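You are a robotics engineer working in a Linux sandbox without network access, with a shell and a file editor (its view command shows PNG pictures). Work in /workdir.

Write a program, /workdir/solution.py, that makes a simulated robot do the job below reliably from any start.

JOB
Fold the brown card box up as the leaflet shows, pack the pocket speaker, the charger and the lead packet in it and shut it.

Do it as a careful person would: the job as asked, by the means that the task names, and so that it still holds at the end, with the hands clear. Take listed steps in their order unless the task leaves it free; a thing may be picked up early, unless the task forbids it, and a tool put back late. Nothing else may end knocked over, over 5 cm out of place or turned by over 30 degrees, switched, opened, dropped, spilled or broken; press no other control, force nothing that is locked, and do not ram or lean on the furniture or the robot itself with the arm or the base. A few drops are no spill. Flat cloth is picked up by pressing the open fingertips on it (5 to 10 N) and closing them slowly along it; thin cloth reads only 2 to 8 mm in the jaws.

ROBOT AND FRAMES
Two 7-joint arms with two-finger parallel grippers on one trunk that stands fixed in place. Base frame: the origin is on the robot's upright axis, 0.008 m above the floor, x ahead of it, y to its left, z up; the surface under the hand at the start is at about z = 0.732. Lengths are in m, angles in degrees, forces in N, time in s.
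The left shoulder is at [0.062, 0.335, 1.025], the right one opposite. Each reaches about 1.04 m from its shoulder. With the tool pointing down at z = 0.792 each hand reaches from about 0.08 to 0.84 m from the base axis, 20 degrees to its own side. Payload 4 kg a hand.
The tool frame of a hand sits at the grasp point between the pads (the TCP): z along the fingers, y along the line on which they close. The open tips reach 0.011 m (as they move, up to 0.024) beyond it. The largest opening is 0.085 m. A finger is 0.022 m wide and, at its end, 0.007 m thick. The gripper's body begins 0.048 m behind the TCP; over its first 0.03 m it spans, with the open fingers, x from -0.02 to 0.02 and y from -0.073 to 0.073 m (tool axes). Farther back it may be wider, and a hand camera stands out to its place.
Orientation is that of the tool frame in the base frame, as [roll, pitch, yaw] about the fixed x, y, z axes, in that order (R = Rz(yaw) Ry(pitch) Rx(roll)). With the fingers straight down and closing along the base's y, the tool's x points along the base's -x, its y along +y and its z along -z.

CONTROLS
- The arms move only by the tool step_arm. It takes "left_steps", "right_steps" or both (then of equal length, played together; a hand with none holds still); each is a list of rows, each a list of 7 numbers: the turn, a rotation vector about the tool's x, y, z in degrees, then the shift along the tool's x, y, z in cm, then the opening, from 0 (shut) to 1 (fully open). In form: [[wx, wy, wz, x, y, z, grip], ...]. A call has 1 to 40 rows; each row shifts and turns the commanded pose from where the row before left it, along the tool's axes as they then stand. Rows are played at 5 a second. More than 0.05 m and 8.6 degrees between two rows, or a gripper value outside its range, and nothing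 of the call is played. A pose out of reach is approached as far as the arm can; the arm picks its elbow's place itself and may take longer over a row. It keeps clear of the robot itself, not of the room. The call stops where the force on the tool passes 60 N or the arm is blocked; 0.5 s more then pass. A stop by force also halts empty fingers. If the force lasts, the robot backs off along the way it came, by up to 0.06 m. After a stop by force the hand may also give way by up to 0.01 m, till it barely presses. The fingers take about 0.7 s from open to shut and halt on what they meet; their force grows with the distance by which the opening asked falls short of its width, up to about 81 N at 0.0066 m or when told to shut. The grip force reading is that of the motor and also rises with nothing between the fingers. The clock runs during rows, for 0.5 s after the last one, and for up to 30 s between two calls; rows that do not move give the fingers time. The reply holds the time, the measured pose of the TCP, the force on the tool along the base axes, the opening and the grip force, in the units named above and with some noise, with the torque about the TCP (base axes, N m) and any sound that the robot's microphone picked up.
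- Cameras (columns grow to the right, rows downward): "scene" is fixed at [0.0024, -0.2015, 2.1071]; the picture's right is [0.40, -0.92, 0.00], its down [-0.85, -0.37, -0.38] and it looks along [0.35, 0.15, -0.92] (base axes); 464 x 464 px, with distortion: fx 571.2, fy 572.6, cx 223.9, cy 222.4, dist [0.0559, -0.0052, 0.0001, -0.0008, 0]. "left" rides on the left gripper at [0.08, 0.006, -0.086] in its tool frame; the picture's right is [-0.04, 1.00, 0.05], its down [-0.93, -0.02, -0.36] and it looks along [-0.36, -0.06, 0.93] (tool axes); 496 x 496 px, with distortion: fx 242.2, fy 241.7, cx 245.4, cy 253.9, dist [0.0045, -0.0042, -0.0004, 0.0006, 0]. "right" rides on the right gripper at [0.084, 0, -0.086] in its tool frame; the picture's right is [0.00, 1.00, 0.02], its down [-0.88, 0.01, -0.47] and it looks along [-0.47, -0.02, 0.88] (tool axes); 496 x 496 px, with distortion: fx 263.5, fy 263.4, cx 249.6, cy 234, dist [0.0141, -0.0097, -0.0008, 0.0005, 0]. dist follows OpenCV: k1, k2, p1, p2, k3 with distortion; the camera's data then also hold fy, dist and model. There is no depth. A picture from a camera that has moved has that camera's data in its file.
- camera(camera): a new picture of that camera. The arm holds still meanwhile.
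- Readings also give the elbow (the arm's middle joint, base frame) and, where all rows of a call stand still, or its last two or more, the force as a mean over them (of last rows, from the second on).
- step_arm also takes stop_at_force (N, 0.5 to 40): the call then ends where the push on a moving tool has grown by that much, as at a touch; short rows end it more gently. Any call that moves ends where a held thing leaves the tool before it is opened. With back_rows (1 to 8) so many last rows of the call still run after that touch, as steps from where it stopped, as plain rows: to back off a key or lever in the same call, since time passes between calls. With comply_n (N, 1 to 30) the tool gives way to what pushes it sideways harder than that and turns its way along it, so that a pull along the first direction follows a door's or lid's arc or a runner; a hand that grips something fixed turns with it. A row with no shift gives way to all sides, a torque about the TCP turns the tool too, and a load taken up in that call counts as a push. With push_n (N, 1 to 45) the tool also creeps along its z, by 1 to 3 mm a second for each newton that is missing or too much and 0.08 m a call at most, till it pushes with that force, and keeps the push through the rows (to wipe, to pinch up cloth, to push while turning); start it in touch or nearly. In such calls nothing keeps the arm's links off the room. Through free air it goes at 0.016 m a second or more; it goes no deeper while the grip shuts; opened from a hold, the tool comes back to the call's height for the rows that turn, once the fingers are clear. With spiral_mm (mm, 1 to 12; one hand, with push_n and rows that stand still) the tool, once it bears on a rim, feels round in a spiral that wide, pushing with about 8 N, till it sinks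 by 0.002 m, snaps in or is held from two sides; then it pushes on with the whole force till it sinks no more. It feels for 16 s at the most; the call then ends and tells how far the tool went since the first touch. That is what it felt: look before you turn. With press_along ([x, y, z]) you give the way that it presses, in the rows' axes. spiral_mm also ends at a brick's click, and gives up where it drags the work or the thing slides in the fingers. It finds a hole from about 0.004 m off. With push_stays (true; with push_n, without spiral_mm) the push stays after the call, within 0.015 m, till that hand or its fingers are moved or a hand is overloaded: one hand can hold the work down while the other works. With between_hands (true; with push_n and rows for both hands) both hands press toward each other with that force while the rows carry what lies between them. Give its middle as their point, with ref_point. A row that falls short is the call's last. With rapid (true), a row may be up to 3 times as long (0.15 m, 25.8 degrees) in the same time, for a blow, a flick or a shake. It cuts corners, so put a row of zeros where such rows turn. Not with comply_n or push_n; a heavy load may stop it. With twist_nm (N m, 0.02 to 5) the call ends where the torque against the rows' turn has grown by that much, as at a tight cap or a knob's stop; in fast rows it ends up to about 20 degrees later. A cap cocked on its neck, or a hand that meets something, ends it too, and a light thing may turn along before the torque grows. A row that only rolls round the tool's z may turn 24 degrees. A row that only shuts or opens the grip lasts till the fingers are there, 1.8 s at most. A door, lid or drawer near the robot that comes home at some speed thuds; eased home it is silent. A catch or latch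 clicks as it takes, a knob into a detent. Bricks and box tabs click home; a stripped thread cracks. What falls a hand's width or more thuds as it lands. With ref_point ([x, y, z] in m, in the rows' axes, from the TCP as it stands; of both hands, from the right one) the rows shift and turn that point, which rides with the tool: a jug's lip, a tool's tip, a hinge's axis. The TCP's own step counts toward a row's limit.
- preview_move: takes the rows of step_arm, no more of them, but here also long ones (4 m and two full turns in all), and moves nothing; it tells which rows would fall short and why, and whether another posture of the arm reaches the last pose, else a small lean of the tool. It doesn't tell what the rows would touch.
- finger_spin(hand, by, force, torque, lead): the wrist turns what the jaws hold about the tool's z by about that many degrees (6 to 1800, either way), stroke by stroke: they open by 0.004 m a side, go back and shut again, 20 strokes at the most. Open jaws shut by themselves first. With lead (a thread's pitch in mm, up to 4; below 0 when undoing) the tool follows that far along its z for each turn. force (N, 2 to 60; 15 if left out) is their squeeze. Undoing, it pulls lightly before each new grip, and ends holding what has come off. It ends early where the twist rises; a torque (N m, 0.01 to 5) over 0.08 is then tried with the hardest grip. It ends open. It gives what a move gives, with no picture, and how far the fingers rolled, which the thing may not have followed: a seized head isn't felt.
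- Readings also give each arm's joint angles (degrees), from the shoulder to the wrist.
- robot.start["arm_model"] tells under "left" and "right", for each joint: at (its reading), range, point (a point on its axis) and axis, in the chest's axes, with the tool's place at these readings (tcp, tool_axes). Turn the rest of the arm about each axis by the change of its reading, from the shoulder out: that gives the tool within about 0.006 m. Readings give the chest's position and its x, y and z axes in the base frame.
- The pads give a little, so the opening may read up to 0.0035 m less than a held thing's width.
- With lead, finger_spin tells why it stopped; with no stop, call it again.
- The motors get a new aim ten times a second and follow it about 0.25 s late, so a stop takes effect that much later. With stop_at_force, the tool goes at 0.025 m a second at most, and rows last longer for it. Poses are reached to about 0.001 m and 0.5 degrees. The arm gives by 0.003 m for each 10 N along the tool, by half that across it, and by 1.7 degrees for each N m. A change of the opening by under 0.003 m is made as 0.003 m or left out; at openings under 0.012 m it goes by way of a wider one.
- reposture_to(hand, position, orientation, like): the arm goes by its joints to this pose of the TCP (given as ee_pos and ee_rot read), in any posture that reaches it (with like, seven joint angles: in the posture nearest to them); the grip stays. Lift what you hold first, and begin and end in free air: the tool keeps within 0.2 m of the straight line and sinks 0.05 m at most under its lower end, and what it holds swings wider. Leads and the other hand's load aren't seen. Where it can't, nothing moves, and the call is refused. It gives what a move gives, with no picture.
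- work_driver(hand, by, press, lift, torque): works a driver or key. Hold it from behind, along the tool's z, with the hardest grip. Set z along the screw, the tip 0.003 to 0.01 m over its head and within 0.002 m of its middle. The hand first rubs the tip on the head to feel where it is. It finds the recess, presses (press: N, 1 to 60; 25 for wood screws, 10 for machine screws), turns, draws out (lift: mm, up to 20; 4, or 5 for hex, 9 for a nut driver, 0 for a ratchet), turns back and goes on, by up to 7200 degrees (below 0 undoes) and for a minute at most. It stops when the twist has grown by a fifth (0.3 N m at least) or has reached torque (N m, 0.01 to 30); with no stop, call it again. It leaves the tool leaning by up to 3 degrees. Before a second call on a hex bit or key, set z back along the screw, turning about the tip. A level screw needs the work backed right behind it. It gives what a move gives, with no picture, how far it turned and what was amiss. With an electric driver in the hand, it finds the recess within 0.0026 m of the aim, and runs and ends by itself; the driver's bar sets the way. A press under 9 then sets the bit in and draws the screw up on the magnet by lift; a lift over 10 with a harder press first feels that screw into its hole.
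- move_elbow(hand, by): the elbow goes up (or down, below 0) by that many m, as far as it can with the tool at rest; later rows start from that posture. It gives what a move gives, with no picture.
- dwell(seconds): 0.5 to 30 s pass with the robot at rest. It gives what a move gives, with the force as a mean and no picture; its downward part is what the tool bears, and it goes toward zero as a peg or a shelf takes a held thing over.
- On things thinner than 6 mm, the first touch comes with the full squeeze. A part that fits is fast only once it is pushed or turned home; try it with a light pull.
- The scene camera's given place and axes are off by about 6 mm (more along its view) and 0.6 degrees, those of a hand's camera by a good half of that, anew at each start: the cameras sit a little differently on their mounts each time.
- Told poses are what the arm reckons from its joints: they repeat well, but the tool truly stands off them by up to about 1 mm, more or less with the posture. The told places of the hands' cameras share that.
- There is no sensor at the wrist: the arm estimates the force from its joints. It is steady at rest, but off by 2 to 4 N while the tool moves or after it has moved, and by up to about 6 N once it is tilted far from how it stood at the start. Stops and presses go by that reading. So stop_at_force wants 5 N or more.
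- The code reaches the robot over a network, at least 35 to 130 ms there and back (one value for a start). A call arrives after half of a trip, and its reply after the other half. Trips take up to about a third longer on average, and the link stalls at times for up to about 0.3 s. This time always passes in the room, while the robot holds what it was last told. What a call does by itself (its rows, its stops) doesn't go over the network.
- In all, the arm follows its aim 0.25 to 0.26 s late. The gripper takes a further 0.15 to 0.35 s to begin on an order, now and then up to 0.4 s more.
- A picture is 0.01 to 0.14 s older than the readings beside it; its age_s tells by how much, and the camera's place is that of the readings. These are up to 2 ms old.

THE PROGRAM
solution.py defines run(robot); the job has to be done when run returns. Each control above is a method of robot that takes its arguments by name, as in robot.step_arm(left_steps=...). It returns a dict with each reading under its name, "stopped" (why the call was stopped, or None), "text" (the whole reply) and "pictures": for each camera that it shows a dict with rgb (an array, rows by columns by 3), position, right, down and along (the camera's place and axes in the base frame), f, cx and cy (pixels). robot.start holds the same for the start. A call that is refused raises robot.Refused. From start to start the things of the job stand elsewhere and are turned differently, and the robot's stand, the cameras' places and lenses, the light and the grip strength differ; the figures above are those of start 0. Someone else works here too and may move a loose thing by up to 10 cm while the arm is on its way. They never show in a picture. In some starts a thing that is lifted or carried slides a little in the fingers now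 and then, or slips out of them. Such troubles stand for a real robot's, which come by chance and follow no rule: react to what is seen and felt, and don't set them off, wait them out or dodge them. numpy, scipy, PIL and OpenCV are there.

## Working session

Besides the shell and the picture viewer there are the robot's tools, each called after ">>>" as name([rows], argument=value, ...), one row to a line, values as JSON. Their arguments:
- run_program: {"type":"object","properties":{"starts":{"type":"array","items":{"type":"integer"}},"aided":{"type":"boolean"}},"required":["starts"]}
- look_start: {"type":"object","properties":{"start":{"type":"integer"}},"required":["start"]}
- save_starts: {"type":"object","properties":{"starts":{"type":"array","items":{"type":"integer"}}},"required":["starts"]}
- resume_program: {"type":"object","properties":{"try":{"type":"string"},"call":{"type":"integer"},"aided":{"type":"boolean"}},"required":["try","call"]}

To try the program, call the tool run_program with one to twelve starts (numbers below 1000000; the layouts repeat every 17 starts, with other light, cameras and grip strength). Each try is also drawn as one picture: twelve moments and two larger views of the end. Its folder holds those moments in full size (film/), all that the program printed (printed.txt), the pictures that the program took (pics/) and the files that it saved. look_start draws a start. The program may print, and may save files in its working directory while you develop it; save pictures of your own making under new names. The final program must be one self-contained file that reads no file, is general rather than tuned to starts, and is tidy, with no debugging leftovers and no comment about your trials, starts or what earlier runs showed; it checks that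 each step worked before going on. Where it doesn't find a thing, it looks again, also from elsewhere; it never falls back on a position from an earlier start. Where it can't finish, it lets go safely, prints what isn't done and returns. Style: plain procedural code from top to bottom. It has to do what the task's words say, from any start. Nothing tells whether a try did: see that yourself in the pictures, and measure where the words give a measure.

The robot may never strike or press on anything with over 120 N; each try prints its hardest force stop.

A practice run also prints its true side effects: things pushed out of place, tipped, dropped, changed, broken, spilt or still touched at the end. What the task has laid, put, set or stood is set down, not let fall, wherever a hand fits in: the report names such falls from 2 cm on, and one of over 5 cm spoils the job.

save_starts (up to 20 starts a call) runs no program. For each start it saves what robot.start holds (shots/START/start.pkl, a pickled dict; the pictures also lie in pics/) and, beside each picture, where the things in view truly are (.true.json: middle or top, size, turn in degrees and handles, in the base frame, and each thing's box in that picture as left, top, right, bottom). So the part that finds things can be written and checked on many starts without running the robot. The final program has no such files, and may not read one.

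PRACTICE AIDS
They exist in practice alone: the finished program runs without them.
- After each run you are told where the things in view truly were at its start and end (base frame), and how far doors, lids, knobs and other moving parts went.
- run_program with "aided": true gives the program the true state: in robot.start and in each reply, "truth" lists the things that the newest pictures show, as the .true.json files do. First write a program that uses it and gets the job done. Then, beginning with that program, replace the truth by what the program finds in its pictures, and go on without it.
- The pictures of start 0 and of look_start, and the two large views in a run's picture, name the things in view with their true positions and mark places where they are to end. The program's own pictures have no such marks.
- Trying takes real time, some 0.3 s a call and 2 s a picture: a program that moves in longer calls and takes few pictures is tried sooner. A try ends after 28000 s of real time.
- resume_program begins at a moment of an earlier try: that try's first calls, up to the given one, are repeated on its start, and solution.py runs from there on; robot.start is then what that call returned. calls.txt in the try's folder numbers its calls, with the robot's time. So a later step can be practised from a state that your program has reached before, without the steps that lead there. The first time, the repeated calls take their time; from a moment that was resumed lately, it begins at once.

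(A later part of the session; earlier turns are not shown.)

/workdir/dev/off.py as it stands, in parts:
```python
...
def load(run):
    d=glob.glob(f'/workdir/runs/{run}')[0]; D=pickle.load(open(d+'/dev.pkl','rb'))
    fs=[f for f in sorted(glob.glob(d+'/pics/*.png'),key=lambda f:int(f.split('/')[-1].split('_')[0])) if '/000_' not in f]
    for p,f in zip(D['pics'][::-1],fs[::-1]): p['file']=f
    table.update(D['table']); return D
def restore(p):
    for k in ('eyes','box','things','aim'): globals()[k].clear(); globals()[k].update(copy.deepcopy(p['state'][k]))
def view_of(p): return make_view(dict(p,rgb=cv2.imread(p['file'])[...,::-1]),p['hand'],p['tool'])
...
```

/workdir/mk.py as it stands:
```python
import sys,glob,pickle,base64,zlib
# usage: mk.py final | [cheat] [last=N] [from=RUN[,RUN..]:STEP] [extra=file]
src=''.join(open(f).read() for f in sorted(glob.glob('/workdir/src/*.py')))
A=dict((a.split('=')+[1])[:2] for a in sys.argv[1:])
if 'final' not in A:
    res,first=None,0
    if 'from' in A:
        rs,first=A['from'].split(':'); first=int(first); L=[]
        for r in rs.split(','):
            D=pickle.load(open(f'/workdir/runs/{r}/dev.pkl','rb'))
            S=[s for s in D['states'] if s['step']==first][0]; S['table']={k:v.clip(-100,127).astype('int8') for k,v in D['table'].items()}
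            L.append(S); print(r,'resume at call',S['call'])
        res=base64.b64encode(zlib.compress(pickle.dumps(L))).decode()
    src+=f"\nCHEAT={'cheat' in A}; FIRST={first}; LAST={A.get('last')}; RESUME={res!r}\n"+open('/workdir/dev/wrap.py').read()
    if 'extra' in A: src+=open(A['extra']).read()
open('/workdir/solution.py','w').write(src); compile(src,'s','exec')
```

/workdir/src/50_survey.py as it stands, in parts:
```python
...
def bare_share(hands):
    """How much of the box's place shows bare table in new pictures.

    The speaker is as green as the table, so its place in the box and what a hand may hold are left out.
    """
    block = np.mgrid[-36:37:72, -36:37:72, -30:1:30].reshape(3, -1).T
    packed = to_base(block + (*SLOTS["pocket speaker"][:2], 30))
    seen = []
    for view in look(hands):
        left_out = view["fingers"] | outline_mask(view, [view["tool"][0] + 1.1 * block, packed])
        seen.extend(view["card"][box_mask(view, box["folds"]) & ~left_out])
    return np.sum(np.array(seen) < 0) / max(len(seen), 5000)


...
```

```bash
cd /workdir && sed -i 's/SLOTS\["pocket speaker"\]/SLOTS[SPEAKER]/' src/50_survey.py && cat > tmp/bare.py <<'E'
exec(open('/workdir/dev/off.py').read())
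import itertools
for run in sorted(glob.glob('runs/'+sys.argv[1]+'*')):
    D=load(run[5:]); P=[p for p in D['pics'] if p['tag'].startswith('bare_share')]
    G=[]
    for p in P:
        if G and p['call']==G[-1][-1]['call']+1: G[-1].append(p)
        else: G.append([p])
    s=run[5:]
    for g in G:
        restore(g[0]); V=[view_of(p) for p in g]; look=lambda h:V
        s+=f" {g[0]['step']}:{bare_share(0):.2f}"
    print(s)
E
python3 tmp/bare.py 071; cat src/20_move.py
```

```text
071_start102 0:0.01 1:0.01 2:0.01 3:0.03 4:0.02 5:0.02 6:0.02 7:0.03 8:0.04 9:0.01 9:0.01 9:0.01
071_start104 0:0.01 1:0.01 2:0.01 3:0.02 4:0.01 5:0.00 6:0.00 7:0.01 8:0.00 9:0.02 10:0.03 11:0.01 11:0.04
071_start106 0:0.00 1:0.00 2:0.00 3:0.02 4:0.01 5:0.01 6:0.00 7:0.01 8:0.02 9:0.02 10:0.03 11:0.01 11:0.03
071_start107 0:0.00 1:0.00 1:0.00 2:0.00 3:0.02 4:0.02 5:0.01 6:0.00 7:0.00 8:0.02 9:0.00 10:0.00 11:0.02 11:0.03
071_start109 0:0.01 1:0.00 1:0.01 2:0.01 3:0.02 3:0.07 3:0.07
071_start110 0:0.01 1:0.00 2:0.01 3:0.01 4:0.00 5:0.00 6:0.00 7:0.01 8:0.00 9:0.01 10:0.01 11:0.01 11:0.02
071_start112 0:0.01 1:0.00 1:0.00 1:0.00 1:0.00 1:0.00 2:0.01 3:0.07 4:0.02 5:0.03 6:0.01 7:0.05 8:0.03 9:0.03 10:0.04 11:0.00 11:0.02
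071_start113 0:0.01 1:0.00 2:0.01 3:0.06 4:0.02 5:0.03 6:0.01 7:0.04 8:0.02 9:0.01 10:0.08 11:0.08 11:0.04
071_start114 0:0.00 1:0.00 2:0.01 3:0.04 4:0.01 5:0.01 6:0.01 7:0.02 8:0.03 9:0.03 10:0.02 11:0.00 11:0.03
071_start115 0:0.01 1:0.00 2:0.01 3:0.03 4:0.01 5:0.01 6:0.01 7:0.03 8:0.02 9:0.03 10:0.01 11:0.00 11:0.03
071_start116 0:0.01 1:0.00 2:0.01 3:0.03 4:0.01 5:0.01 6:0.00 7:0.03 8:0.00 9:0.01 10:0.02 11:0.00 11:0.04
071_start118 0:0.01 1:0.00 2:0.00 3:0.01 4:0.01 5:0.01 6:0.00 7:0.01 8:0.00 9:0.03 10:0.01 11:0.03 11:0.03
# ---------------------------------------------------------------- moving the hands

def ask(control, **arguments):
    """Call one of the robot's controls, keep its readings and count the clicks that it heard."""
    try:
        reply = getattr(link["robot"], control)(**arguments)
    except link["robot"].Refused as refusal:
        raise Trouble(f"{control} was refused: {refusal}") from refusal
    reading.update(reply)
    box["clicks"] += " ".join(re.findall(r"heard: .*", reply["text"])).count("click")
    return reply


def wait(seconds):
    ask("dwell", seconds=seconds)


def opening(hand):
    return float(np.clip(reading[hand + "_grip_width"] * 1000, 0, OPEN))


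def tool_pose(hand):
    """The measured TCP, tool axes and opening."""
    return np.array(reading[hand + "_ee_pos"]) * 1000, rot("xyz", reading[hand + "_ee_rot"]), opening(hand)


def tip_length(width):
    """How far the fingertips stand beyond the TCP at an opening."""
    return np.sqrt(57.5 ** 2 - (width / 2 - 5.7) ** 2) - 33.4


def fingertips(hand):
    """The measured middle of the fingertips in the box frame."""
    place, axes, width = tool_pose(hand)
    return to_box(place + axes[:, 2] * tip_length(width))


def deflection(hand):
    """How far what a hand presses on holds it off its commanded place, along the box's axes."""
    return to_box(aim[hand][0]) - to_box(tool_pose(hand)[0])


def pointing(camera, lean=0, toward=0):
    """Tool axes with the fingers down, the camera at one azimuth and the wrist leaning toward another."""
    return rot("z", toward) @ rot("y", lean) @ rot("z", camera - toward) @ np.diag([1.0, -1, -1])


def azimuth(hand, axes):
    """Where the camera stands, counted within the range that the hand's wrist can roll through."""
    return wrap(np.degrees(np.arctan2(axes[1, 0] + axes[0, 1], axes[0, 0] - axes[1, 1])), 25 * SIDE[hand])


def waypoint(point, axes, width=0, step=40, offset=(0, 0, 0)):
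    """A waypoint that brings the fingertips' middle, or a point of the tool offset from it, to a point."""
    return point - axes @ (vec(*offset) + (0, 0, tip_length(width))), axes, width, step


def spot(point, axes, width=0, step=40, offset=(0, 0, 0)):
    """A waypoint given in the box frame."""
    return waypoint(to_base(point), rot("z", box["yaw"]) @ axes, width, step, offset)


def above(place, height, axes, width=0, step=40):
    """A waypoint at a height over a place on the table, given in the base frame."""
    return waypoint(vec(*place[:2], box["at"][2] + height), axes, width, step)


def shifted(pose, shift, step=40):
    """A waypoint that lies off a pose by a shift along the box's axes."""
    return pose[0] + rot("z", box["yaw"]) @ vec(*shift), pose[1], pose[2], step


def within_reach(hand, pose):
    """A waypoint, leaned about its fingertips to or from the shoulder as far as the wrist needs to get there."""
    place, axes, width, step = pose
    tips = place + axes[:, 2] * tip_length(width)
    pivot = np.cross(SHOULDER[hand] - tips, axes[:, 2])
    degree = Rotation.from_rotvec(pivot / np.linalg.norm(pivot), degrees=True).as_matrix()
    for _ in range(40):
        distance = np.linalg.norm(tips - axes[:, 2] * WRIST_HEIGHT - SHOULDER[hand])
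        if WRIST_NEAREST <= distance <= WRIST_REACH:
            break
        axes = (degree if distance > WRIST_REACH else degree.T) @ axes
    return waypoint(tips, axes, width, step)


def turn_between(first, second):
    return Rotation.from_matrix(first[1].T @ second[1]).as_rotvec(degrees=True)


def stretch(starts, ends):
    """For each hand, the poses row by row from a pose to a waypoint, the same number for both hands."""
    rolls, turns, count = {}, {}, 1
    for hand, start in starts.items():
        end = ends[hand]
        roll = azimuth(hand, end[1]) - azimuth(hand, start[1])
        rolls[hand] = roll if abs(roll) > 120 else 0
        turns[hand] = turn_between((None, rot("z", rolls[hand]) @ start[1]), end)
        count = max(count, np.linalg.norm(end[0] - start[0]) / end[3] - 1e-6,
                    (np.linalg.norm(turns[hand]) + abs(rolls[hand])) / 8.4)
    shares = np.linspace(0, 1, int(np.ceil(count)) + 1)[1:]
    return {hand: [(start[0] + (ends[hand][0] - start[0]) * share,
                    rot("z", rolls[hand] * share) @ start[1]
                    @ Rotation.from_rotvec(turns[hand] * share, degrees=True).as_matrix(),
                    start[2] + (ends[hand][2] - start[2]) * share) for share in shares]
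            for hand, start in starts.items()}


def rows_along(poses):
    return [[*map(float, turn_between(first, second)), *map(float, first[1].T @ (second[0] - first[0]) / 10),
             float(np.clip(second[2] / OPEN, 0, 1))] for first, second in zip(poses, poses[1:])]


def anchor(hands, share=1.0):
    """Draw the record of the commanded poses toward the measured ones."""
    for hand in hands:
        place, axes, width = aim[hand]
        turn = Rotation.from_rotvec(share * turn_between(aim[hand], tool_pose(hand)), degrees=True)
        aim[hand] = place + share * (tool_pose(hand)[0] - place), axes @ turn.as_matrix(), width


def move(paths, touch=None, holding=False):
    """Take the hands through their waypoints together. Tells whether a touch of the given force ended it."""
    trails = {hand: [aim[hand]] for hand in paths}
    for index in range(max(map(len, paths.values()))):
        ends = {hand: within_reach(hand, path[min(index, len(path) - 1)]) for hand, path in paths.items()}
        for hand, poses in stretch({hand: trail[-1] for hand, trail in trails.items()}, ends).items():
            trails[hand] += poses
    options = {"stop_at_force": touch} if touch else {}
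    done, count = 0, min(map(len, trails.values())) - 1
    while done < count:
        rows = {hand + "_steps": rows_along([aim[hand]] + trail[done + 1:done + 41]) for hand, trail in trails.items()}
        reply = ask("step_arm", **rows, **options)
        stop = re.search(r"stopped in row (\d+)", reply["text"])
        done = min(done + (int(stop.group(1)) if stop else 40), count)
        aim.update({hand: trail[done] for hand, trail in trails.items()})
        short = re.findall(r"short by ([\d.]+) m and ([\d.]+) degrees", reply["text"])
        if not reply["stopped"] and not short:
            continue
        anchor(HANDS if reply["stopped"] else [hand for hand in HANDS if hand + " hand out of reach" in reply["text"]])
        if any(float(metres) > 0.006 or float(degrees) > 4 for metres, degrees in short):
            raise Trouble("a pose is out of reach")
        if "as much as was asked" in reply["text"]:
            return True
        if "left the tool" in reply["text"] and not holding:
            done -= 1
        elif reply["stopped"]:
            raise Trouble(f"the arm stopped: {reply['stopped']}")
    return False


def glide(paths, holding=False):
    """A move that ends in free air."""
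    move(paths, holding=holding)
    anchor(paths, 0.4)


def set_jaws(hand, width):
    move({hand: [(*aim[hand][:2], min(width, OPEN), 1)]})


def bear_down(hand, force):
    """Aim a hand that presses down as much deeper as the arm's give needs for a force in N."""
    more = deflection(hand)[2] * (force / max(reading[hand + "_force"][2], 1) - 1)
    move({hand: [shifted(aim[hand], (0, 0, np.clip(more, -13, 3)), 5)]})


def check_grip(hand, layers, what):
    """Make sure that the shut fingers hold so many layers of card."""
    wait(0.7)
    if not layers * CARD - 2 < opening(hand) < layers * CARD + 3:
        raise Trouble(f"the {hand} hand does not hold the {what}")


def outward(hand):
    """The azimuth of a hand's own side of the box."""
    return 90 - 90 * SIDE[hand]


def raise_hands(height):
    """Take the fingertips straight up to at least a height over the table."""
    paths = {hand: [shifted(aim[hand], (0, 0, height - fingertips(hand)[2]), 30)]
             for hand in HANDS if fingertips(hand)[2] < height - 5}
    if paths:
        move(paths)


def let_go():
    """Ease off, open whatever grips, and draw both hands back along their fingers and then up."""
    paths = {}
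    for hand in HANDS:
        place, axes, width = tool_pose(hand)
        width = min(width + 20, OPEN) if width > 1.5 else 0
        paths[hand] = [(place, axes, aim[hand][2], 5)] + [(place, axes, width, 5)] * 4
        paths[hand].append((place - axes[:, 2] * 60, axes, width, 12))
    move(paths)
    raise_hands(CLEAR)
```

```bash
cd /workdir && python3 mk.py
```

```text
(no output)
```

>>> run_program(starts=[119,120,122,123,125,126,127,128,129,130,132,134])

```text
start 119: the program ran to its end; ended at 632 s after 343 calls; force stops 0; side effects: none; picture: runs/072_start119/film.png
truly, at the start (base frame, m): brown card box middle [0.373, 0.158, 0.734], turned -114.0 degrees; pocket speaker middle [0.613, 0.418, 0.742], turned 80.0 degrees; brown card box inside top [0.375, 0.157, 0.735], turned -114.0 degrees; charger middle [0.446, 0.357, 0.743], turned 79.0 degrees; lead packet middle [0.393, -0.126, 0.741], turned 163.0 degrees; brown card box right back ear middle [0.401, 0.027, 0.734], turned to 0.0 degrees (shut 90.0, open 0.0); brown card box right side middle [0.329, 0.058, 0.734], turned to 0.0 degrees (shut 90.0, open 0.0); brown card box right lid wing middle [0.476, 0.006, 0.734], turned to 0.0 degrees (shut 90.0, open 0.0); brown card box back wall middle [0.446, 0.126, 0.734], turned to -0.0 degrees (shut 90.0, open 0.0); brown card box right front ear middle [0.255, 0.091, 0.734], turned to -0.0 degrees (shut 90.0, open 0.0); brown card box lid middle [0.514, 0.097, 0.734], turned to -0.0 degrees (shut 90.0, open 0.0); brown card box front wall middle [0.301, 0.19, 0.734], turned to -0.0 degrees (shut 90.0, open 0.0); brown card box wall top middle [0.277, 0.2, 0.734], turned to -0.0 degrees (shut 90.0, open 0.0);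 brown card box lid flap middle [0.577, 0.069, 0.734], turned to 0.0 degrees (shut 90.0, open 0.0); brown card box inner wall middle [0.253, 0.211, 0.734], turned to -0.0 degrees (shut 90.0, open 0.0); brown card box left back ear middle [0.489, 0.226, 0.734], turned to 0.0 degrees (shut 90.0, open 0.0)
truly, at the end (base frame, m): brown card box middle [0.428, 0.259, 0.734], turned -100.0 degrees; brown card box inside top [0.43, 0.259, 0.735], turned -100.0 degrees; brown card box left lid wing middle [0.444, 0.34, 0.764], turned to 87.4 degrees (shut 90.0, open 0.0); brown card box left side middle [0.443, 0.345, 0.756], turned to 89.0 degrees (shut 90.0, open 0.0); brown card box right lid wing middle [0.416, 0.178, 0.764], turned to 92.5 degrees (shut 90.0, open 0.0); brown card box right back ear middle [0.47, 0.189, 0.756], turned to 89.6 degrees (shut 90.0, open 0.0); brown card box right side middle [0.414, 0.173, 0.756], turned to 89.1 degrees (shut 90.0, open 0.0); brown card box lid middle [0.433, 0.258, 0.78], turned to 88.5 degrees (shut 90.0, open 0.0); brown card box wall top middle [0.376, 0.268, 0.779], turned to 84.5 degrees (shut 90.0, open 0.0); brown card box back wall middle [0.484, 0.249, 0.756], turned to 90.0 degrees (shut 90.0, open 0.0); brown card box lid flap middle [0.383, 0.267, 0.763], turned to 91.4 degrees (shut 90.0, open 0.0); brown card box inner wall middle [0.379, 0.267, 0.757], turned to 94.5 degrees (shut 90.0, open 0.0); brown card box front wall middle [0.372, 0.269, 0.756], turned to 89.4 degrees (shut 90.0, open 0.0); leaflet middle [0.657, -0.23, 0.865], turned -84.0 degrees
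truly, parts that move: brown card box right back ear turns from 90 (shut) to 0 (open) degrees: 0 at the start, 0 to 152.1 on the way, 89.6 at the end; brown card box right side turns from 90 (shut) to 0 (open) degrees: 0 at the start, 0 to 134 on the way, 89.1 at the end; brown card box right lid wing turns from 90 (shut) to 0 (open) degrees: 0 at the start, 0 to 159.8 on the way, 92.5 at the end; brown card box back wall turns from 90 (shut) to 0 (open) degrees: -0 at the start, -1.6 to 90.6 on the way, 90 at the end; brown card box right front ear turns from 90 (shut) to 0 (open) degrees: -0 at the start, -0 to 153.2 on the way, 89.6 at the end; brown card box lid turns from 90 (shut) to 0 (open) degrees: -0 at the start, -0 to 88.5 on the way, 88.5 at the end; brown card box front wall turns from 90 (shut) to 0 (open) degrees: -0 at the start, -0 to 90.6 on the way, 89.4 at the end; brown card box wall top turns from 90 (shut) to 0 (open) degrees: -0 at the start, -0 to 98.3 on the way, 84.5 at the end

start 120: the program ran to its end; ended at 681 s after 391 calls; force stops 0; side effects: none; picture: runs/072_start120/film.png
truly, at the start (base frame, m): brown card box middle [0.501, -0.023, 0.75], turned -72.0 degrees; pocket speaker middle [0.687, 0.281, 0.759], turned -144.0 degrees; brown card box inside top [0.503, -0.022, 0.752], turned -72.0 degrees; charger middle [0.509, -0.279, 0.759], turned -149.0 degrees; lead packet middle [0.613, 0.22, 0.759], turned 75.0 degrees; brown card box right side middle [0.535, -0.127, 0.75], turned to 0.0 degrees (shut 90.0, open 0.0); brown card box right front ear middle [0.457, -0.152, 0.75], turned to -0.0 degrees (shut 90.0, open 0.0); brown card box right back ear middle [0.609, -0.102, 0.75],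 turned to 0.0 degrees (shut 90.0, open 0.0); brown card box front wall middle [0.426, -0.047, 0.75], turned to -0.0 degrees (shut 90.0, open 0.0); brown card box wall top middle [0.401, -0.055, 0.75], turned to -0.0 degrees (shut 90.0, open 0.0); brown card box back wall middle [0.576, 0.001, 0.75], turned to -0.0 degrees (shut 90.0, open 0.0); brown card box inner wall middle [0.377, -0.063, 0.75], turned to -0.0 degrees (shut 90.0, open 0.0); brown card box right lid wing middle [0.679, -0.068, 0.75], turned to 0.0 degrees (shut 90.0, open 0.0); brown card box left back ear middle [0.542, 0.105, 0.75], turned to 0.0 degrees (shut 90.0, open 0.0); brown card box left side middle [0.467, 0.081, 0.75], turned to 0.0 degrees (shut 90.0, open 0.0); brown card box left lid wing middle [0.619, 0.118, 0.75], turned to 0.0 degrees (shut 90.0, open 0.0)
truly, at the end (base frame, m): brown card box middle [0.491, 0.109, 0.75], turned -82.0 degrees; brown card box right lid wing middle [0.506, 0.029, 0.779], turned to 91.9 degrees (shut 90.0, open 0.0); brown card box left lid wing middle [0.485, 0.191, 0.779], turned to 89.3 degrees (shut 90.0, open 0.0); brown card box right side middle [0.503, 0.023, 0.773], turned to 89.4 degrees (shut 90.0, open 0.0); brown card box left back ear middle [0.536, 0.177, 0.773], turned to 89.4 degrees (shut 90.0, open 0.0); brown card box left side middle [0.48, 0.195, 0.773], turned to 90.1 degrees (shut 90.0, open 0.0); brown card box lid middle [0.498, 0.11, 0.796], turned to 92.6 degrees (shut 90.0, open 0.0); brown card box wall top middle [0.438, 0.102, 0.796], turned to 88.4 degrees (shut 90.0, open 0.0); brown card box back wall middle [0.548, 0.117, 0.773], turned to 87.2 degrees (shut 90.0, open 0.0); brown card box lid flap middle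 [0.446, 0.103, 0.778], turned to 86.9 degrees (shut 90.0, open 0.0); brown card box inner wall middle [0.442, 0.103, 0.773], turned to 90.7 degrees (shut 90.0, open 0.0); brown card box front wall middle [0.435, 0.102, 0.773], turned to 89.3 degrees (shut 90.0, open 0.0)
truly, parts that move: brown card box right side turns from 90 (shut) to 0 (open) degrees: 0 at the start, 0 to 135.1 on the way, 89.4 at the end; brown card box right front ear turns from 90 (shut) to 0 (open) degrees: -0 at the start, -1.7 to 154 on the way, 89.6 at the end; brown card box right back ear turns from 90 (shut) to 0 (open) degrees: 0 at the start, -1.7 to 152.3 on the way, 89.3 at the end; brown card box front wall turns from 90 (shut) to 0 (open) degrees: -0 at the start, -0 to 90.6 on the way, 89.3 at the end; brown card box wall top turns from 90 (shut) to 0 (open) degrees: -0 at the start, -0 to 97.4 on the way, 88.4 at the end; brown card box back wall turns from 90 (shut) to 0 (open) degrees: -0 at the start, -0.4 to 90.5 on the way, 87.2 at the end; brown card box inner wall turns from 90 (shut) to 0 (open) degrees: -0 at the start, -3.6 to 108.4 on the way, 90.7 at the end; brown card box right lid wing turns from 90 (shut) to 0 (open) degrees: 0 at the start, 0 to 157.6 on the way, 91.9 at the end

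start 122: the program ran to its end; ended at 681 s after 381 calls; force stops 0; side effects: none; picture: runs/072_start122/film.png
truly, at the start (base frame, m): brown card box middle [0.368, 0.115, 0.743], turned -79.0 degrees; pocket speaker middle [0.352, 0.42, 0.752], turned 169.0 degrees; brown card box inside top [0.37, 0.115, 0.745], turned -79.0 degrees; charger middle [0.384, -0.169, 0.751], turned 139.0 degrees; lead packet middle [0.541, 0.297, 0.751], turned -149.0 degrees; brown card box right side middle [0.389, 0.008, 0.743], turned to 0.0 degrees (shut 90.0, open 0.0); brown card box right front ear middle [0.309, -0.008, 0.743], turned to -0.0 degrees (shut 90.0, open 0.0); brown card box right back ear middle [0.466, 0.023, 0.743], turned to 0.0 degrees (shut 90.0, open 0.0); brown card box front wall middle [0.29, 0.099, 0.743], turned to -0.0 degrees (shut 90.0, open 0.0); brown card box wall top middle [0.265, 0.094, 0.743], turned to -0.0 degrees (shut 90.0, open 0.0); brown card box back wall middle [0.446, 0.13, 0.743], turned to -0.0 degrees (shut 90.0, open 0.0); brown card box inner wall middle [0.24, 0.09, 0.743], turned to 0.0 degrees (shut 90.0, open 0.0); brown card box right lid wing middle [0.54, 0.049, 0.743], turned to 0.0 degrees (shut 90.0, open 0.0); brown card box lid middle [0.518, 0.144, 0.743], turned to -0.0 degrees (shut 90.0, open 0.0); brown card box left side middle [0.347, 0.222, 0.743], turned to 0.0 degrees (shut 90.0, open 0.0); brown card box left front ear middle [0.267, 0.206, 0.743], turned to -0.0 degrees (shut 90.0, open 0.0)
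truly, at the end (base frame, m): brown card box inside top [0.415, 0.223, 0.745], turned -85.0 degrees; brown card box right lid wing middle [0.426, 0.143, 0.771], turned to 93.9 degrees (shut 90.0, open 0.0); brown card box left lid wing middle [0.411, 0.306, 0.771], turned to 88.3 degrees (shut 90.0, open 0.0); brown card box right side middle [0.422, 0.137, 0.766], turned to 89.4 degrees (shut 90.0, open 0.0); brown card box left back ear middle [0.461, 0.289, 0.766], turned to 89.4 degrees (shut 90.0, open 0.0); brown card box left side middle [0.406, 0.31, 0.766], turned to 89.4 degrees (shut 90.0, open 0.0); brown card box lid middle [0.421, 0.224, 0.787], turned to 93.9 degrees (shut 90.0, open 0.0); brown card box wall top middle [0.36, 0.218, 0.789], turned to 85.7 degrees (shut 90.0, open 0.0); brown card box back wall middle [0.471, 0.229, 0.766], turned to 87.3 degrees (shut 90.0, open 0.0); brown card box lid flap middle [0.369, 0.219, 0.768], turned to 85.7 degrees (shut 90.0, open 0.0); brown card box inner wall middle [0.364, 0.219, 0.767], turned to 93.4 degrees (shut 90.0, open 0.0); brown card box front wall middle [0.357, 0.218, 0.766], turned to 89.3 degrees (shut 90.0, open 0.0)
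truly, parts that move: brown card box right side turns from 90 (shut) to 0 (open) degrees: 0 at the start, 0 to 135.6 on the way, 89.4 at the end; brown card box right front ear turns from 90 (shut) to 0 (open) degrees: -0 at the start, -2.4 to 153.4 on the way, 89.6 at the end; brown card box right back ear turns from 90 (shut) to 0 (open) degrees: 0 at the start, -2.4 to 151.6 on the way, 89.2 at the end; brown card box front wall turns from 90 (shut) to 0 (open) degrees: -0 at the start, -0 to 90.7 on the way, 89.3 at the end; brown card box wall top turns from 90 (shut) to 0 (open) degrees: -0 at the start, -0 to 91.7 on the way, 85.7 at the end; brown card box back wall turns from 90 (shut) to 0 (open) degrees: -0 at the start, -0.3 to 90.4 on the way, 87.3 at the end; brown card box inner wall turns from 90 (shut) to 0 (open) degrees: 0 at the start, -3.8 to 124.2 on the way, 93.4 at the end; brown card box right lid wing turns from 90 (shut) to 0 (open) degrees: 0 at the start, 0 to 162.1 on the way, 93.9 at the end

start 123: the program ran to its end; ended at 702 s after 411 calls; force stops 0; side effects: none; picture: runs/072_start123/film.png
truly, at the start (base frame, m): brown card box middle [0.455, -0.12, 0.75], turned -90.0 degrees; pocket speaker middle [0.477, -0.316, 0.759], turned 159.0 degrees; brown card box inside top [0.456, -0.12, 0.752], turned -90.0 degrees; charger middle [0.417, 0.074, 0.759], turned -78.0 degrees; lead packet middle [0.46, 0.143, 0.758], turned 138.0 degrees; brown card box right side middle [0.455, -0.229, 0.75], turned to 0.0 degrees (shut 90.0, open 0.0); brown card box right back ear middle [0.533, -0.229, 0.75], turned to 0.0 degrees (shut 90.0, open 0.0); brown card box right front ear middle [0.373, -0.229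, 0.75], turned to -0.0 degrees (shut 90.0, open 0.0); brown card box left side middle [0.455, -0.011, 0.75], turned to 0.0 degrees (shut 90.0, open 0.0); brown card box right lid wing middle [0.61, -0.218, 0.75], turned to 0.0 degrees (shut 90.0, open 0.0); brown card box left front ear middle [0.373, -0.011, 0.75], turned to -0.0 degrees (shut 90.0, open 0.0); brown card box left back ear middle [0.533, -0.011, 0.75], turned to 0.0 degrees (shut 90.0, open 0.0); brown card box back wall middle [0.534, -0.12, 0.75], turned to -0.0 degrees (shut 90.0, open 0.0); brown card box front wall middle [0.375, -0.12, 0.75], turned to -0.0 degrees (shut 90.0, open 0.0); brown card box wall top middle [0.35, -0.12, 0.75], turned to -0.0 degrees (shut 90.0, open 0.0); brown card box inner wall middle [0.324, -0.12, 0.75], turned to -0.0 degrees (shut 90.0, open 0.0)
truly, at the end (base frame, m): brown card box inside top [0.488, -0.012, 0.752], turned -85.0 degrees; brown card box right lid wing middle [0.497, -0.094, 0.779], turned to 88.3 degrees (shut 90.0, open 0.0); brown card box left lid wing middle [0.484, 0.069, 0.779], turned to 93.8 degrees (shut 90.0, open 0.0); brown card box right side middle [0.493, -0.098, 0.773], turned to 89.6 degrees (shut 90.0, open 0.0); brown card box left back ear middle [0.534, 0.054, 0.773], turned to 89.3 degrees (shut 90.0, open 0.0); brown card box left side middle [0.479, 0.075, 0.773], turned to 89.4 degrees (shut 90.0, open 0.0); brown card box lid middle [0.493, -0.011, 0.795], turned to 92.5 degrees (shut 90.0, open 0.0); brown card box wall top middle [0.433, -0.016, 0.795], turned to 87.6 degrees (shut 90.0, open 0.0); brown card box back wall middle [0.543, -0.007, 0.773], turned to 87.1 degrees (shut 90.0, open 0.0); brown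 card box lid flap middle [0.441, -0.015, 0.778], turned to 87.0 degrees (shut 90.0, open 0.0); brown card box inner wall middle [0.436, -0.016, 0.773], turned to 91.5 degrees (shut 90.0, open 0.0); brown card box front wall middle [0.429, -0.016, 0.773], turned to 89.3 degrees (shut 90.0, open 0.0)
truly, parts that move: brown card box right side turns from 90 (shut) to 0 (open) degrees: 0 at the start, 0 to 136.5 on the way, 89.6 at the end; brown card box right back ear turns from 90 (shut) to 0 (open) degrees: 0 at the start, -4.2 to 153.5 on the way, 89.4 at the end; brown card box right front ear turns from 90 (shut) to 0 (open) degrees: -0 at the start, -4.3 to 154.9 on the way, 89.6 at the end; brown card box left side turns from 90 (shut) to 0 (open) degrees: 0 at the start, 0 to 134.6 on the way, 89.4 at the end; brown card box right lid wing turns from 90 (shut) to 0 (open) degrees: 0 at the start, 0 to 150.7 on the way, 88.3 at the end; brown card box left front ear turns from 90 (shut) to 0 (open) degrees: -0 at the start, -0.8 to 153.2 on the way, 89.6 at the end; brown card box left back ear turns from 90 (shut) to 0 (open) degrees: 0 at the start, -0.8 to 150.5 on the way, 89.3 at the end; brown card box back wall turns from 90 (shut) to 0 (open) degrees: -0 at the start, -0.5 to 90.4 on the way, 87.1 at the end

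start 125: the program ran to its end; ended at 446 s after 233 calls; force stops 0; side effects: none; picture: runs/072_start125/film.png
truly, at the start (base frame, m): brown card box middle [0.461, 0.165, 0.738], turned -43.0 degrees; pocket speaker middle [0.535, 0.434, 0.746], turned -28.0 degrees; brown card box inside top [0.463, 0.166, 0.739], turned -43.0 degrees; charger middle [0.47, -0.052, 0.746], turned -33.0 degrees; lead packet middle [0.375, 0.472, 0.746], turned -14.0 degrees; brown card box inner wall middle [0.372, 0.07, 0.738], turned to 0.0 degrees (shut 90.0, open 0.0); brown card box wall top middle [0.389, 0.088, 0.738], turned to -0.0 degrees (shut 90.0, open 0.0); brown card box front wall middle [0.407, 0.107, 0.738], turned to -0.0 degrees (shut 90.0, open 0.0); brown card box right front ear middle [0.484, 0.03, 0.738], turned to -0.0 degrees (shut 90.0, open 0.0); brown card box left front ear middle [0.326, 0.18, 0.738], turned to -0.0 degrees (shut 90.0, open 0.0); brown card box right side middle [0.541, 0.09, 0.738], turned to 0.0 degrees (shut 90.0, open 0.0); brown card box left side middle [0.382, 0.24, 0.738], turned to 0.0 degrees (shut 90.0, open 0.0); brown card box back wall middle [0.516, 0.222, 0.738], turned to -0.0 degrees (shut 90.0, open 0.0); brown card box right back ear middle [0.595, 0.147, 0.738], turned to 0.0 degrees (shut 90.0, open 0.0); brown card box left back ear middle [0.436, 0.297, 0.738], turned to 0.0 degrees (shut 90.0, open 0.0); brown card box left lid wing middle [0.497, 0.345, 0.738], turned to 0.0 degrees (shut 90.0, open 0.0)
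truly, at the end (base frame, m): brown card box middle [0.441, 0.22, 0.738], turned -94.0 degrees; pocket speaker middle [0.535, 0.46, 0.746], turned -28.0 degrees; brown card box inside top [0.443, 0.22, 0.74], turned -94.0 degrees; charger middle [0.505, -0.09, 0.746], turned -33.0 degrees; lead packet middle [0.375, 0.472, 0.746], turned -14.0 degrees; brown card box inner wall middle [0.371, 0.225, 0.795], turned to 69.9 degrees (shut 90.0, open 0.0); brown card box wall top middle [0.356, 0.227, 0.777], turned to 14.1 degrees (shut 90.0, open 0.0); brown card box right front ear middle [0.382, 0.158, 0.769], turned to 86.7 degrees (shut 90.0, open 0.0); brown card box left back ear middle [0.5, 0.281, 0.764], turned to 89.1 degrees (shut 90.0, open 0.0); brown card box front wall middle [0.371, 0.225, 0.756], turned to 52.2 degrees (shut 90.0, open 0.0); brown card box left side middle [0.448, 0.31, 0.76], turned to 80.3 degrees (shut 90.0, open 0.0); brown card box right side middle [0.434, 0.127, 0.759], turned to 71.2 degrees (shut 90.0, open 0.0); brown card box left front ear middle [0.393, 0.286, 0.765], turned to 89.5 degrees (shut 90.0, open 0.0); brown card box right back ear middle [0.488, 0.147, 0.767], turned to 92.4 degrees (shut 90.0, open 0.0); brown card box back wall middle [0.52, 0.214, 0.738], turned to -0.0 degrees (shut 90.0, open 0.0); brown card box left lid wing middle [0.604, 0.307, 0.738], turned to 0.4 degrees (shut 90.0, open 0.0)
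truly, parts that move: brown card box inner wall turns from 90 (shut) to 0 (open) degrees: 0 at the start, -3.5 to 122.1 on the way, 69.9 at the end; brown card box wall top turns from 90 (shut) to 0 (open) degrees: -0 at the start, -0.1 to 69.7 on the way, 14.1 at the end; brown card box front wall turns from 90 (shut) to 0 (open) degrees: -0 at the start, -0.9 to 90.6 on the way, 52.2 at the end; brown card box right front ear turns from 90 (shut) to 0 (open) degrees: -0 at the start, -0.2 to 148.3 on the way, 86.7 at the end; brown card box left front ear turns from 90 (shut) to 0 (open) degrees: -0 at the start, -3.3 to 155.1 on the way, 89.5 at the end; brown card box right side turns from 90 (shut) to 0 (open) degrees: 0 at the start, 0 to 134.2 on the way, 71.2 at the end; brown card box left side turns from 90 (shut) to 0 (open) degrees: 0 at the start, 0 to 136 on the way, 80.3 at the end; brown card box back wall turns from 90 (shut) to 0 (open) degrees: -0 at the start, -0.2 to 0.8 on the way, -0 at the end

start 126: the program ran to its end; ended at 925 s after 503 calls; force stops 0; side effects: none; picture: runs/072_start126/film.png
truly, at the start (base frame, m): brown card box middle [0.416, 0.137, 0.734], turned 104.0 degrees; pocket speaker middle [0.462, -0.221, 0.743], turned 131.0 degrees; brown card box inside top [0.414, 0.136, 0.735], turned 104.0 degrees; charger middle [0.247, 0.335, 0.742], turned -124.0 degrees; lead packet middle [0.462, 0.435, 0.741], turned 6.0 degrees; leaflet middle [0.658, -0.208, 0.865], turned -88.0 degrees; brown card box right front ear middle [0.469, 0.262, 0.734], turned to -0.0 degrees (shut 90.0, open 0.0); brown card box right side middle [0.389, 0.243, 0.734], turned to 0.0 degrees (shut 90.0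, open 0.0); wash basket middle [0.667, -0.64, 0.772], turned -85.0 degrees; brown card box right back ear middle [0.313, 0.224, 0.734], turned to 0.0 degrees (shut 90.0, open 0.0); brown card box inner wall middle [0.542, 0.168, 0.734], turned to -0.0 degrees (shut 90.0, open 0.0); brown card box wall top middle [0.518, 0.162, 0.734], turned to -0.0 degrees (shut 90.0, open 0.0); brown card box front wall middle [0.492, 0.156, 0.734], turned to -0.0 degrees (shut 90.0, open 0.0); brown card box left side middle [0.442, 0.031, 0.734], turned to -0.0 degrees (shut 90.0, open 0.0); brown card box left back ear middle [0.365, 0.012, 0.734], turned to 0.0 degrees (shut 90.0, open 0.0)
truly, at the end (base frame, m): brown card box middle [0.4, 0.256, 0.734], turned -106.0 degrees; pocket speaker middle [0.42, 0.299, 0.746], turned -97.0 degrees; brown card box inside top [0.402, 0.256, 0.735], turned -106.0 degrees; charger middle [0.384, 0.204, 0.745], turned -106.0 degrees; lead packet middle [0.401, 0.242, 0.744], turned 73.0 degrees; brown card box lid flap middle [0.499, 0.229, 0.877], turned to 68.9 degrees (shut 90.0, open 0.0); brown card box left lid wing middle [0.505, 0.309, 0.824], turned to 99.9 degrees (shut 90.0, open 0.0); brown card box lid middle [0.498, 0.229, 0.817], turned to 22.5 degrees (shut 90.0, open 0.0); brown card box wall top middle [0.348, 0.27, 0.779], turned to 88.5 degrees (shut 90.0, open 0.0); brown card box left back ear middle [0.466, 0.302, 0.756], turned to 94.4 degrees (shut 90.0, open 0.0); brown card box inner wall middle [0.352, 0.269, 0.757], turned to 90.6 degrees (shut 90.0, open 0.0); brown card box front wall middle [0.345, 0.271, 0.756], turned to 89.3 degrees (shut 90.0, open 0.0); brown card box left side middle [0.423,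 0.34, 0.756], turned to 89.3 degrees (shut 90.0, open 0.0); brown card box right lid wing middle [0.461, 0.15, 0.824], turned to 74.5 degrees (shut 90.0, open 0.0); brown card box back wall middle [0.469, 0.237, 0.751], turned to 49.7 degrees (shut 90.0, open 0.0); brown card box right side middle [0.377, 0.172, 0.756], turned to 89.0 degrees (shut 90.0, open 0.0)
truly, parts that move: brown card box right front ear turns from 90 (shut) to 0 (open) degrees: -0 at the start, -0.2 to 150.4 on the way, 89.6 at the end; brown card box right side turns from 90 (shut) to 0 (open) degrees: 0 at the start, 0 to 134.3 on the way, 89 at the end; brown card box right back ear turns from 90 (shut) to 0 (open) degrees: 0 at the start, -0.2 to 152.4 on the way, 105.2 at the end; brown card box inner wall turns from 90 (shut) to 0 (open) degrees: -0 at the start, -7.2 to 108.4 on the way, 90.6 at the end; brown card box wall top turns from 90 (shut) to 0 (open) degrees: -0 at the start, -0 to 96.8 on the way, 88.5 at the end; brown card box front wall turns from 90 (shut) to 0 (open) degrees: -0 at the start, -0 to 90.6 on the way, 89.3 at the end; brown card box left side turns from 90 (shut) to 0 (open) degrees: -0 at the start, -0 to 135.9 on the way, 89.3 at the end; brown card box left back ear turns from 90 (shut) to 0 (open) degrees: 0 at the start, -3 to 161 on the way, 94.4 at the end

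start 127: the program ran to its end; ended at 662 s after 364 calls; force stops 0; side effects: none; picture: runs/072_start127/film.png
truly, at the start (base frame, m): brown card box middle [0.632, 0.032, 0.747], turned -98.0 degrees; pocket speaker middle [0.669, -0.266, 0.757], turned 41.0 degrees; brown card box inside top [0.634, 0.032, 0.749], turned -98.0 degrees; charger middle [0.601, 0.291, 0.755], turned -102.0 degrees; lead packet middle [0.738, 0.21, 0.754], turned -112.0 degrees; brown card box right front ear middle [0.537, -0.065, 0.747], turned to -0.0 degrees (shut 90.0, open 0.0); brown card box right side middle [0.618, -0.076, 0.747], turned to 0.0 degrees (shut 90.0, open 0.0); brown card box right back ear middle [0.696, -0.086, 0.747], turned to 0.0 degrees (shut 90.0, open 0.0); brown card box wall top middle [0.528, 0.046, 0.747], turned to -0.0 degrees (shut 90.0, open 0.0); brown card box front wall middle [0.553, 0.043, 0.747], turned to -0.0 degrees (shut 90.0, open 0.0); brown card box inner wall middle [0.503, 0.049, 0.747], turned to 0.0 degrees (shut 90.0, open 0.0); brown card box left front ear middle [0.565, 0.151, 0.747], turned to -0.0 degrees (shut 90.0, open 0.0); brown card box left side middle [0.646, 0.141, 0.747], turned to 0.0 degrees (shut 90.0, open 0.0); brown card box right lid wing middle [0.774, -0.085, 0.747], turned to 0.0 degrees (shut 90.0, open 0.0); brown card box back wall middle [0.711, 0.022, 0.747], turned to -0.0 degrees (shut 90.0, open 0.0); brown card box left back ear middle [0.724, 0.13, 0.747], turned to 0.0 degrees (shut 90.0, open 0.0)
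truly, at the end (base frame, m): brown card box inside top [0.552, 0.074, 0.749], turned -85.0 degrees; brown card box right lid wing middle [0.563, -0.006, 0.775], turned to 93.1 degrees (shut 90.0, open 0.0); brown card box left lid wing middle [0.548, 0.157, 0.775], turned to 87.6 degrees (shut 90.0, open 0.0); brown card box right side middle [0.559, -0.012, 0.77], turned to 89.7 degrees (shut 90.0, open 0.0); brown card box left back ear middle [0.598, 0.14, 0.77], turned to 89.4 degrees (shut 90.0, open 0.0); brown card box left side middle [0.543, 0.16, 0.77], turned to 89.5 degrees (shut 90.0, open 0.0); brown card box lid middle [0.558, 0.075, 0.791], turned to 94.3 degrees (shut 90.0, open 0.0); brown card box wall top middle [0.497, 0.069, 0.792], turned to 89.7 degrees (shut 90.0, open 0.0); brown card box back wall middle [0.608, 0.079, 0.77], turned to 87.3 degrees (shut 90.0, open 0.0); brown card box lid flap middle [0.506, 0.07, 0.771], turned to 85.2 degrees (shut 90.0, open 0.0); brown card box inner wall middle [0.501, 0.069, 0.77], turned to 89.4 degrees (shut 90.0, open 0.0); brown card box front wall middle [0.494, 0.069, 0.77], turned to 89.3 degrees (shut 90.0, open 0.0)
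truly, parts that move: brown card box right front ear turns from 90 (shut) to 0 (open) degrees: -0 at the start, -1.5 to 152.3 on the way, 89.6 at the end; brown card box right side turns from 90 (shut) to 0 (open) degrees: 0 at the start, 0 to 135 on the way, 89.7 at the end; brown card box right back ear turns from 90 (shut) to 0 (open) degrees: 0 at the start, -1.4 to 152.1 on the way, 89.4 at the end; brown card box wall top turns from 90 (shut) to 0 (open) degrees: -0 at the start, -0 to 97.5 on the way, 89.7 at the end; brown card box front wall turns from 90 (shut) to 0 (open) degrees: -0 at the start, -0 to 90.7 on the way, 89.3 at the end; brown card box inner wall turns from 90 (shut) to 0 (open) degrees: 0 at the start, -10.9 to 110 on the way, 89.4 at the end; brown card box left front ear turns from 90 (shut) to 0 (open) degrees: -0 at the start, -3.3 to 155.5 on the way, 89.6 at the end; brown card box left side turns from 90 (shut) to 0 (open) degrees: 0 at the start, 0 to 136 on the way, 89.5 at the end

start 128: the program ran to its end; ended at 346 s after 253 calls; force stops 0; side effects: none; picture: runs/072_start128/film.png
truly, at the start (base frame, m): brown card box middle [0.514, 0.035, 0.751], turned 69.0 degrees; pocket speaker middle [0.702, 0.226, 0.76], turned 81.0 degrees; brown card box inside top [0.513, 0.035, 0.753], turned 69.0 degrees; charger middle [0.362, -0.129, 0.759], turned 53.0 degrees; lead packet middle [0.47, 0.225, 0.759], turned -51.0 degrees; brown card box left front ear middle [0.551, -0.097, 0.751], turned to -0.0 degrees (shut 90.0, open 0.0); brown card box left side middle [0.475, -0.067, 0.751], turned to 0.0 degrees (shut 90.0, open 0.0); brown card box right back ear middle [0.481, 0.165, 0.751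], turned to 0.0 degrees (shut 90.0, open 0.0); brown card box right lid wing middle [0.405, 0.183, 0.751], turned to 0.0 degrees (shut 90.0, open 0.0); leaflet middle [0.708, -0.375, 0.883], turned -95.0 degrees; brown card box left back ear middle [0.401, -0.038, 0.751], turned to 0.0 degrees (shut 90.0, open 0.0); brown card box right side middle [0.554, 0.136, 0.751], turned to 0.0 degrees (shut 90.0, open 0.0); brown card box front wall middle [0.588, 0.006, 0.751], turned to -0.0 degrees (shut 90.0, open 0.0); brown card box wall top middle [0.612, -0.004, 0.751], turned to -0.0 degrees (shut 90.0, open 0.0); brown card box inner wall middle [0.636, -0.013, 0.751], turned to 0.0 degrees (shut 90.0, open 0.0); brown card box back wall middle [0.441, 0.064, 0.751], turned to -0.0 degrees (shut 90.0, open 0.0)
truly, at the end (base frame, m): brown card box middle [0.514, 0.035, 0.751], turned 69.0 degrees; pocket speaker middle [0.715, 0.259, 0.76], turned 81.0 degrees; brown card box inside top [0.513, 0.035, 0.753], turned 69.0 degrees; charger middle [0.362, -0.129, 0.759], turned 53.0 degrees; lead packet middle [0.47, 0.225, 0.759], turned -51.0 degrees; brown card box left back ear middle [0.401, -0.038, 0.751], turned to 0.0 degrees (shut 90.0, open 0.0); brown card box left side middle [0.475, -0.067, 0.751], turned to 0.0 degrees (shut 90.0, open 0.0); brown card box left lid wing middle [0.334, 0.0, 0.751], turned to 0.0 degrees (shut 90.0, open 0.0); brown card box left front ear middle [0.551, -0.097, 0.751], turned to -0.0 degrees (shut 90.0, open 0.0); brown card box back wall middle [0.441, 0.064, 0.751], turned to 0.0 degrees (shut 90.0, open 0.0); brown card box lid middle [0.372, 0.091, 0.751], turned to -0.0 degrees (shut 90.0, open 0.0); brown card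 box lid flap middle [0.307, 0.116, 0.751], turned to -0.0 degrees (shut 90.0, open 0.0); brown card box front wall middle [0.588, 0.006, 0.751], turned to 0.0 degrees (shut 90.0, open 0.0); brown card box wall top middle [0.612, -0.004, 0.751], turned to -0.0 degrees (shut 90.0, open 0.0); brown card box inner wall middle [0.636, -0.013, 0.751], turned to -0.0 degrees (shut 90.0, open 0.0); brown card box right lid wing middle [0.405, 0.183, 0.751], turned to 0.0 degrees (shut 90.0, open 0.0)
truly, parts that move: brown card box left front ear turns from 90 (shut) to 0 (open) degrees: -0 at the start, -0 to -0 on the way, -0 at the end; brown card box left side turns from 90 (shut) to 0 (open) degrees: 0 at the start, 0 to 0 on the way, 0 at the end; brown card box right back ear turns from 90 (shut) to 0 (open) degrees: 0 at the start, 0 to 0 on the way, 0 at the end; brown card box right lid wing turns from 90 (shut) to 0 (open) degrees: 0 at the start, 0 to 0 on the way, 0 at the end; brown card box left back ear turns from 90 (shut) to 0 (open) degrees: 0 at the start, 0 to 0 on the way, 0 at the end; brown card box right side turns from 90 (shut) to 0 (open) degrees: 0 at the start, 0 to 0 on the way, 0 at the end; brown card box front wall turns from 90 (shut) to 0 (open) degrees: -0 at the start, -0 to -0 on the way, 0 at the end; brown card box wall top turns from 90 (shut) to 0 (open) degrees: -0 at the start, -0 to -0 on the way, -0 at the end

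start 129: the program ran to its end; ended at 663 s after 318 calls; force stops 0; side effects: none; picture: runs/072_start129/film.png
truly, at the start (base frame, m): brown card box middle [0.487, 0.029, 0.744], turned 1.0 degrees; pocket speaker middle [0.512, 0.335, 0.752], turned -23.0 degrees; brown card box inside top [0.487, 0.031, 0.745], turned 1.0 degrees; charger middle [0.645, 0.251, 0.752], turned -104.0 degrees; lead packet middle [0.448, -0.256, 0.751], turned 144.0 degrees; brown card box inner wall middle [0.489, -0.102, 0.744], turned to 0.0 degrees (shut 90.0, open 0.0); brown card box wall top middle [0.489, -0.076, 0.744], turned to -0.0 degrees (shut 90.0, open 0.0); brown card box front wall middle [0.488, -0.05, 0.744], turned to -0.0 degrees (shut 90.0, open 0.0); brown card box right front ear middle [0.597, -0.051, 0.744], turned to -0.0 degrees (shut 90.0, open 0.0); leaflet middle [0.662, -0.358, 0.875], turned -96.0 degrees; brown card box left front ear middle [0.379, -0.055, 0.744], turned to -0.0 degrees (shut 90.0, open 0.0); brown card box right side middle [0.596, 0.031, 0.744], turned to 0.0 degrees (shut 90.0, open 0.0); brown card box lid flap middle [0.483, 0.252, 0.744], turned to 0.0 degrees (shut 90.0, open 0.0); brown card box left side middle [0.378, 0.027, 0.744], turned to 0.0 degrees (shut 90.0, open 0.0); brown card box lid middle [0.485, 0.182, 0.744], turned to -0.0 degrees (shut 90.0, open 0.0); brown card box left lid wing middle [0.386, 0.183, 0.744], turned to 0.0 degrees (shut 90.0, open 0.0)
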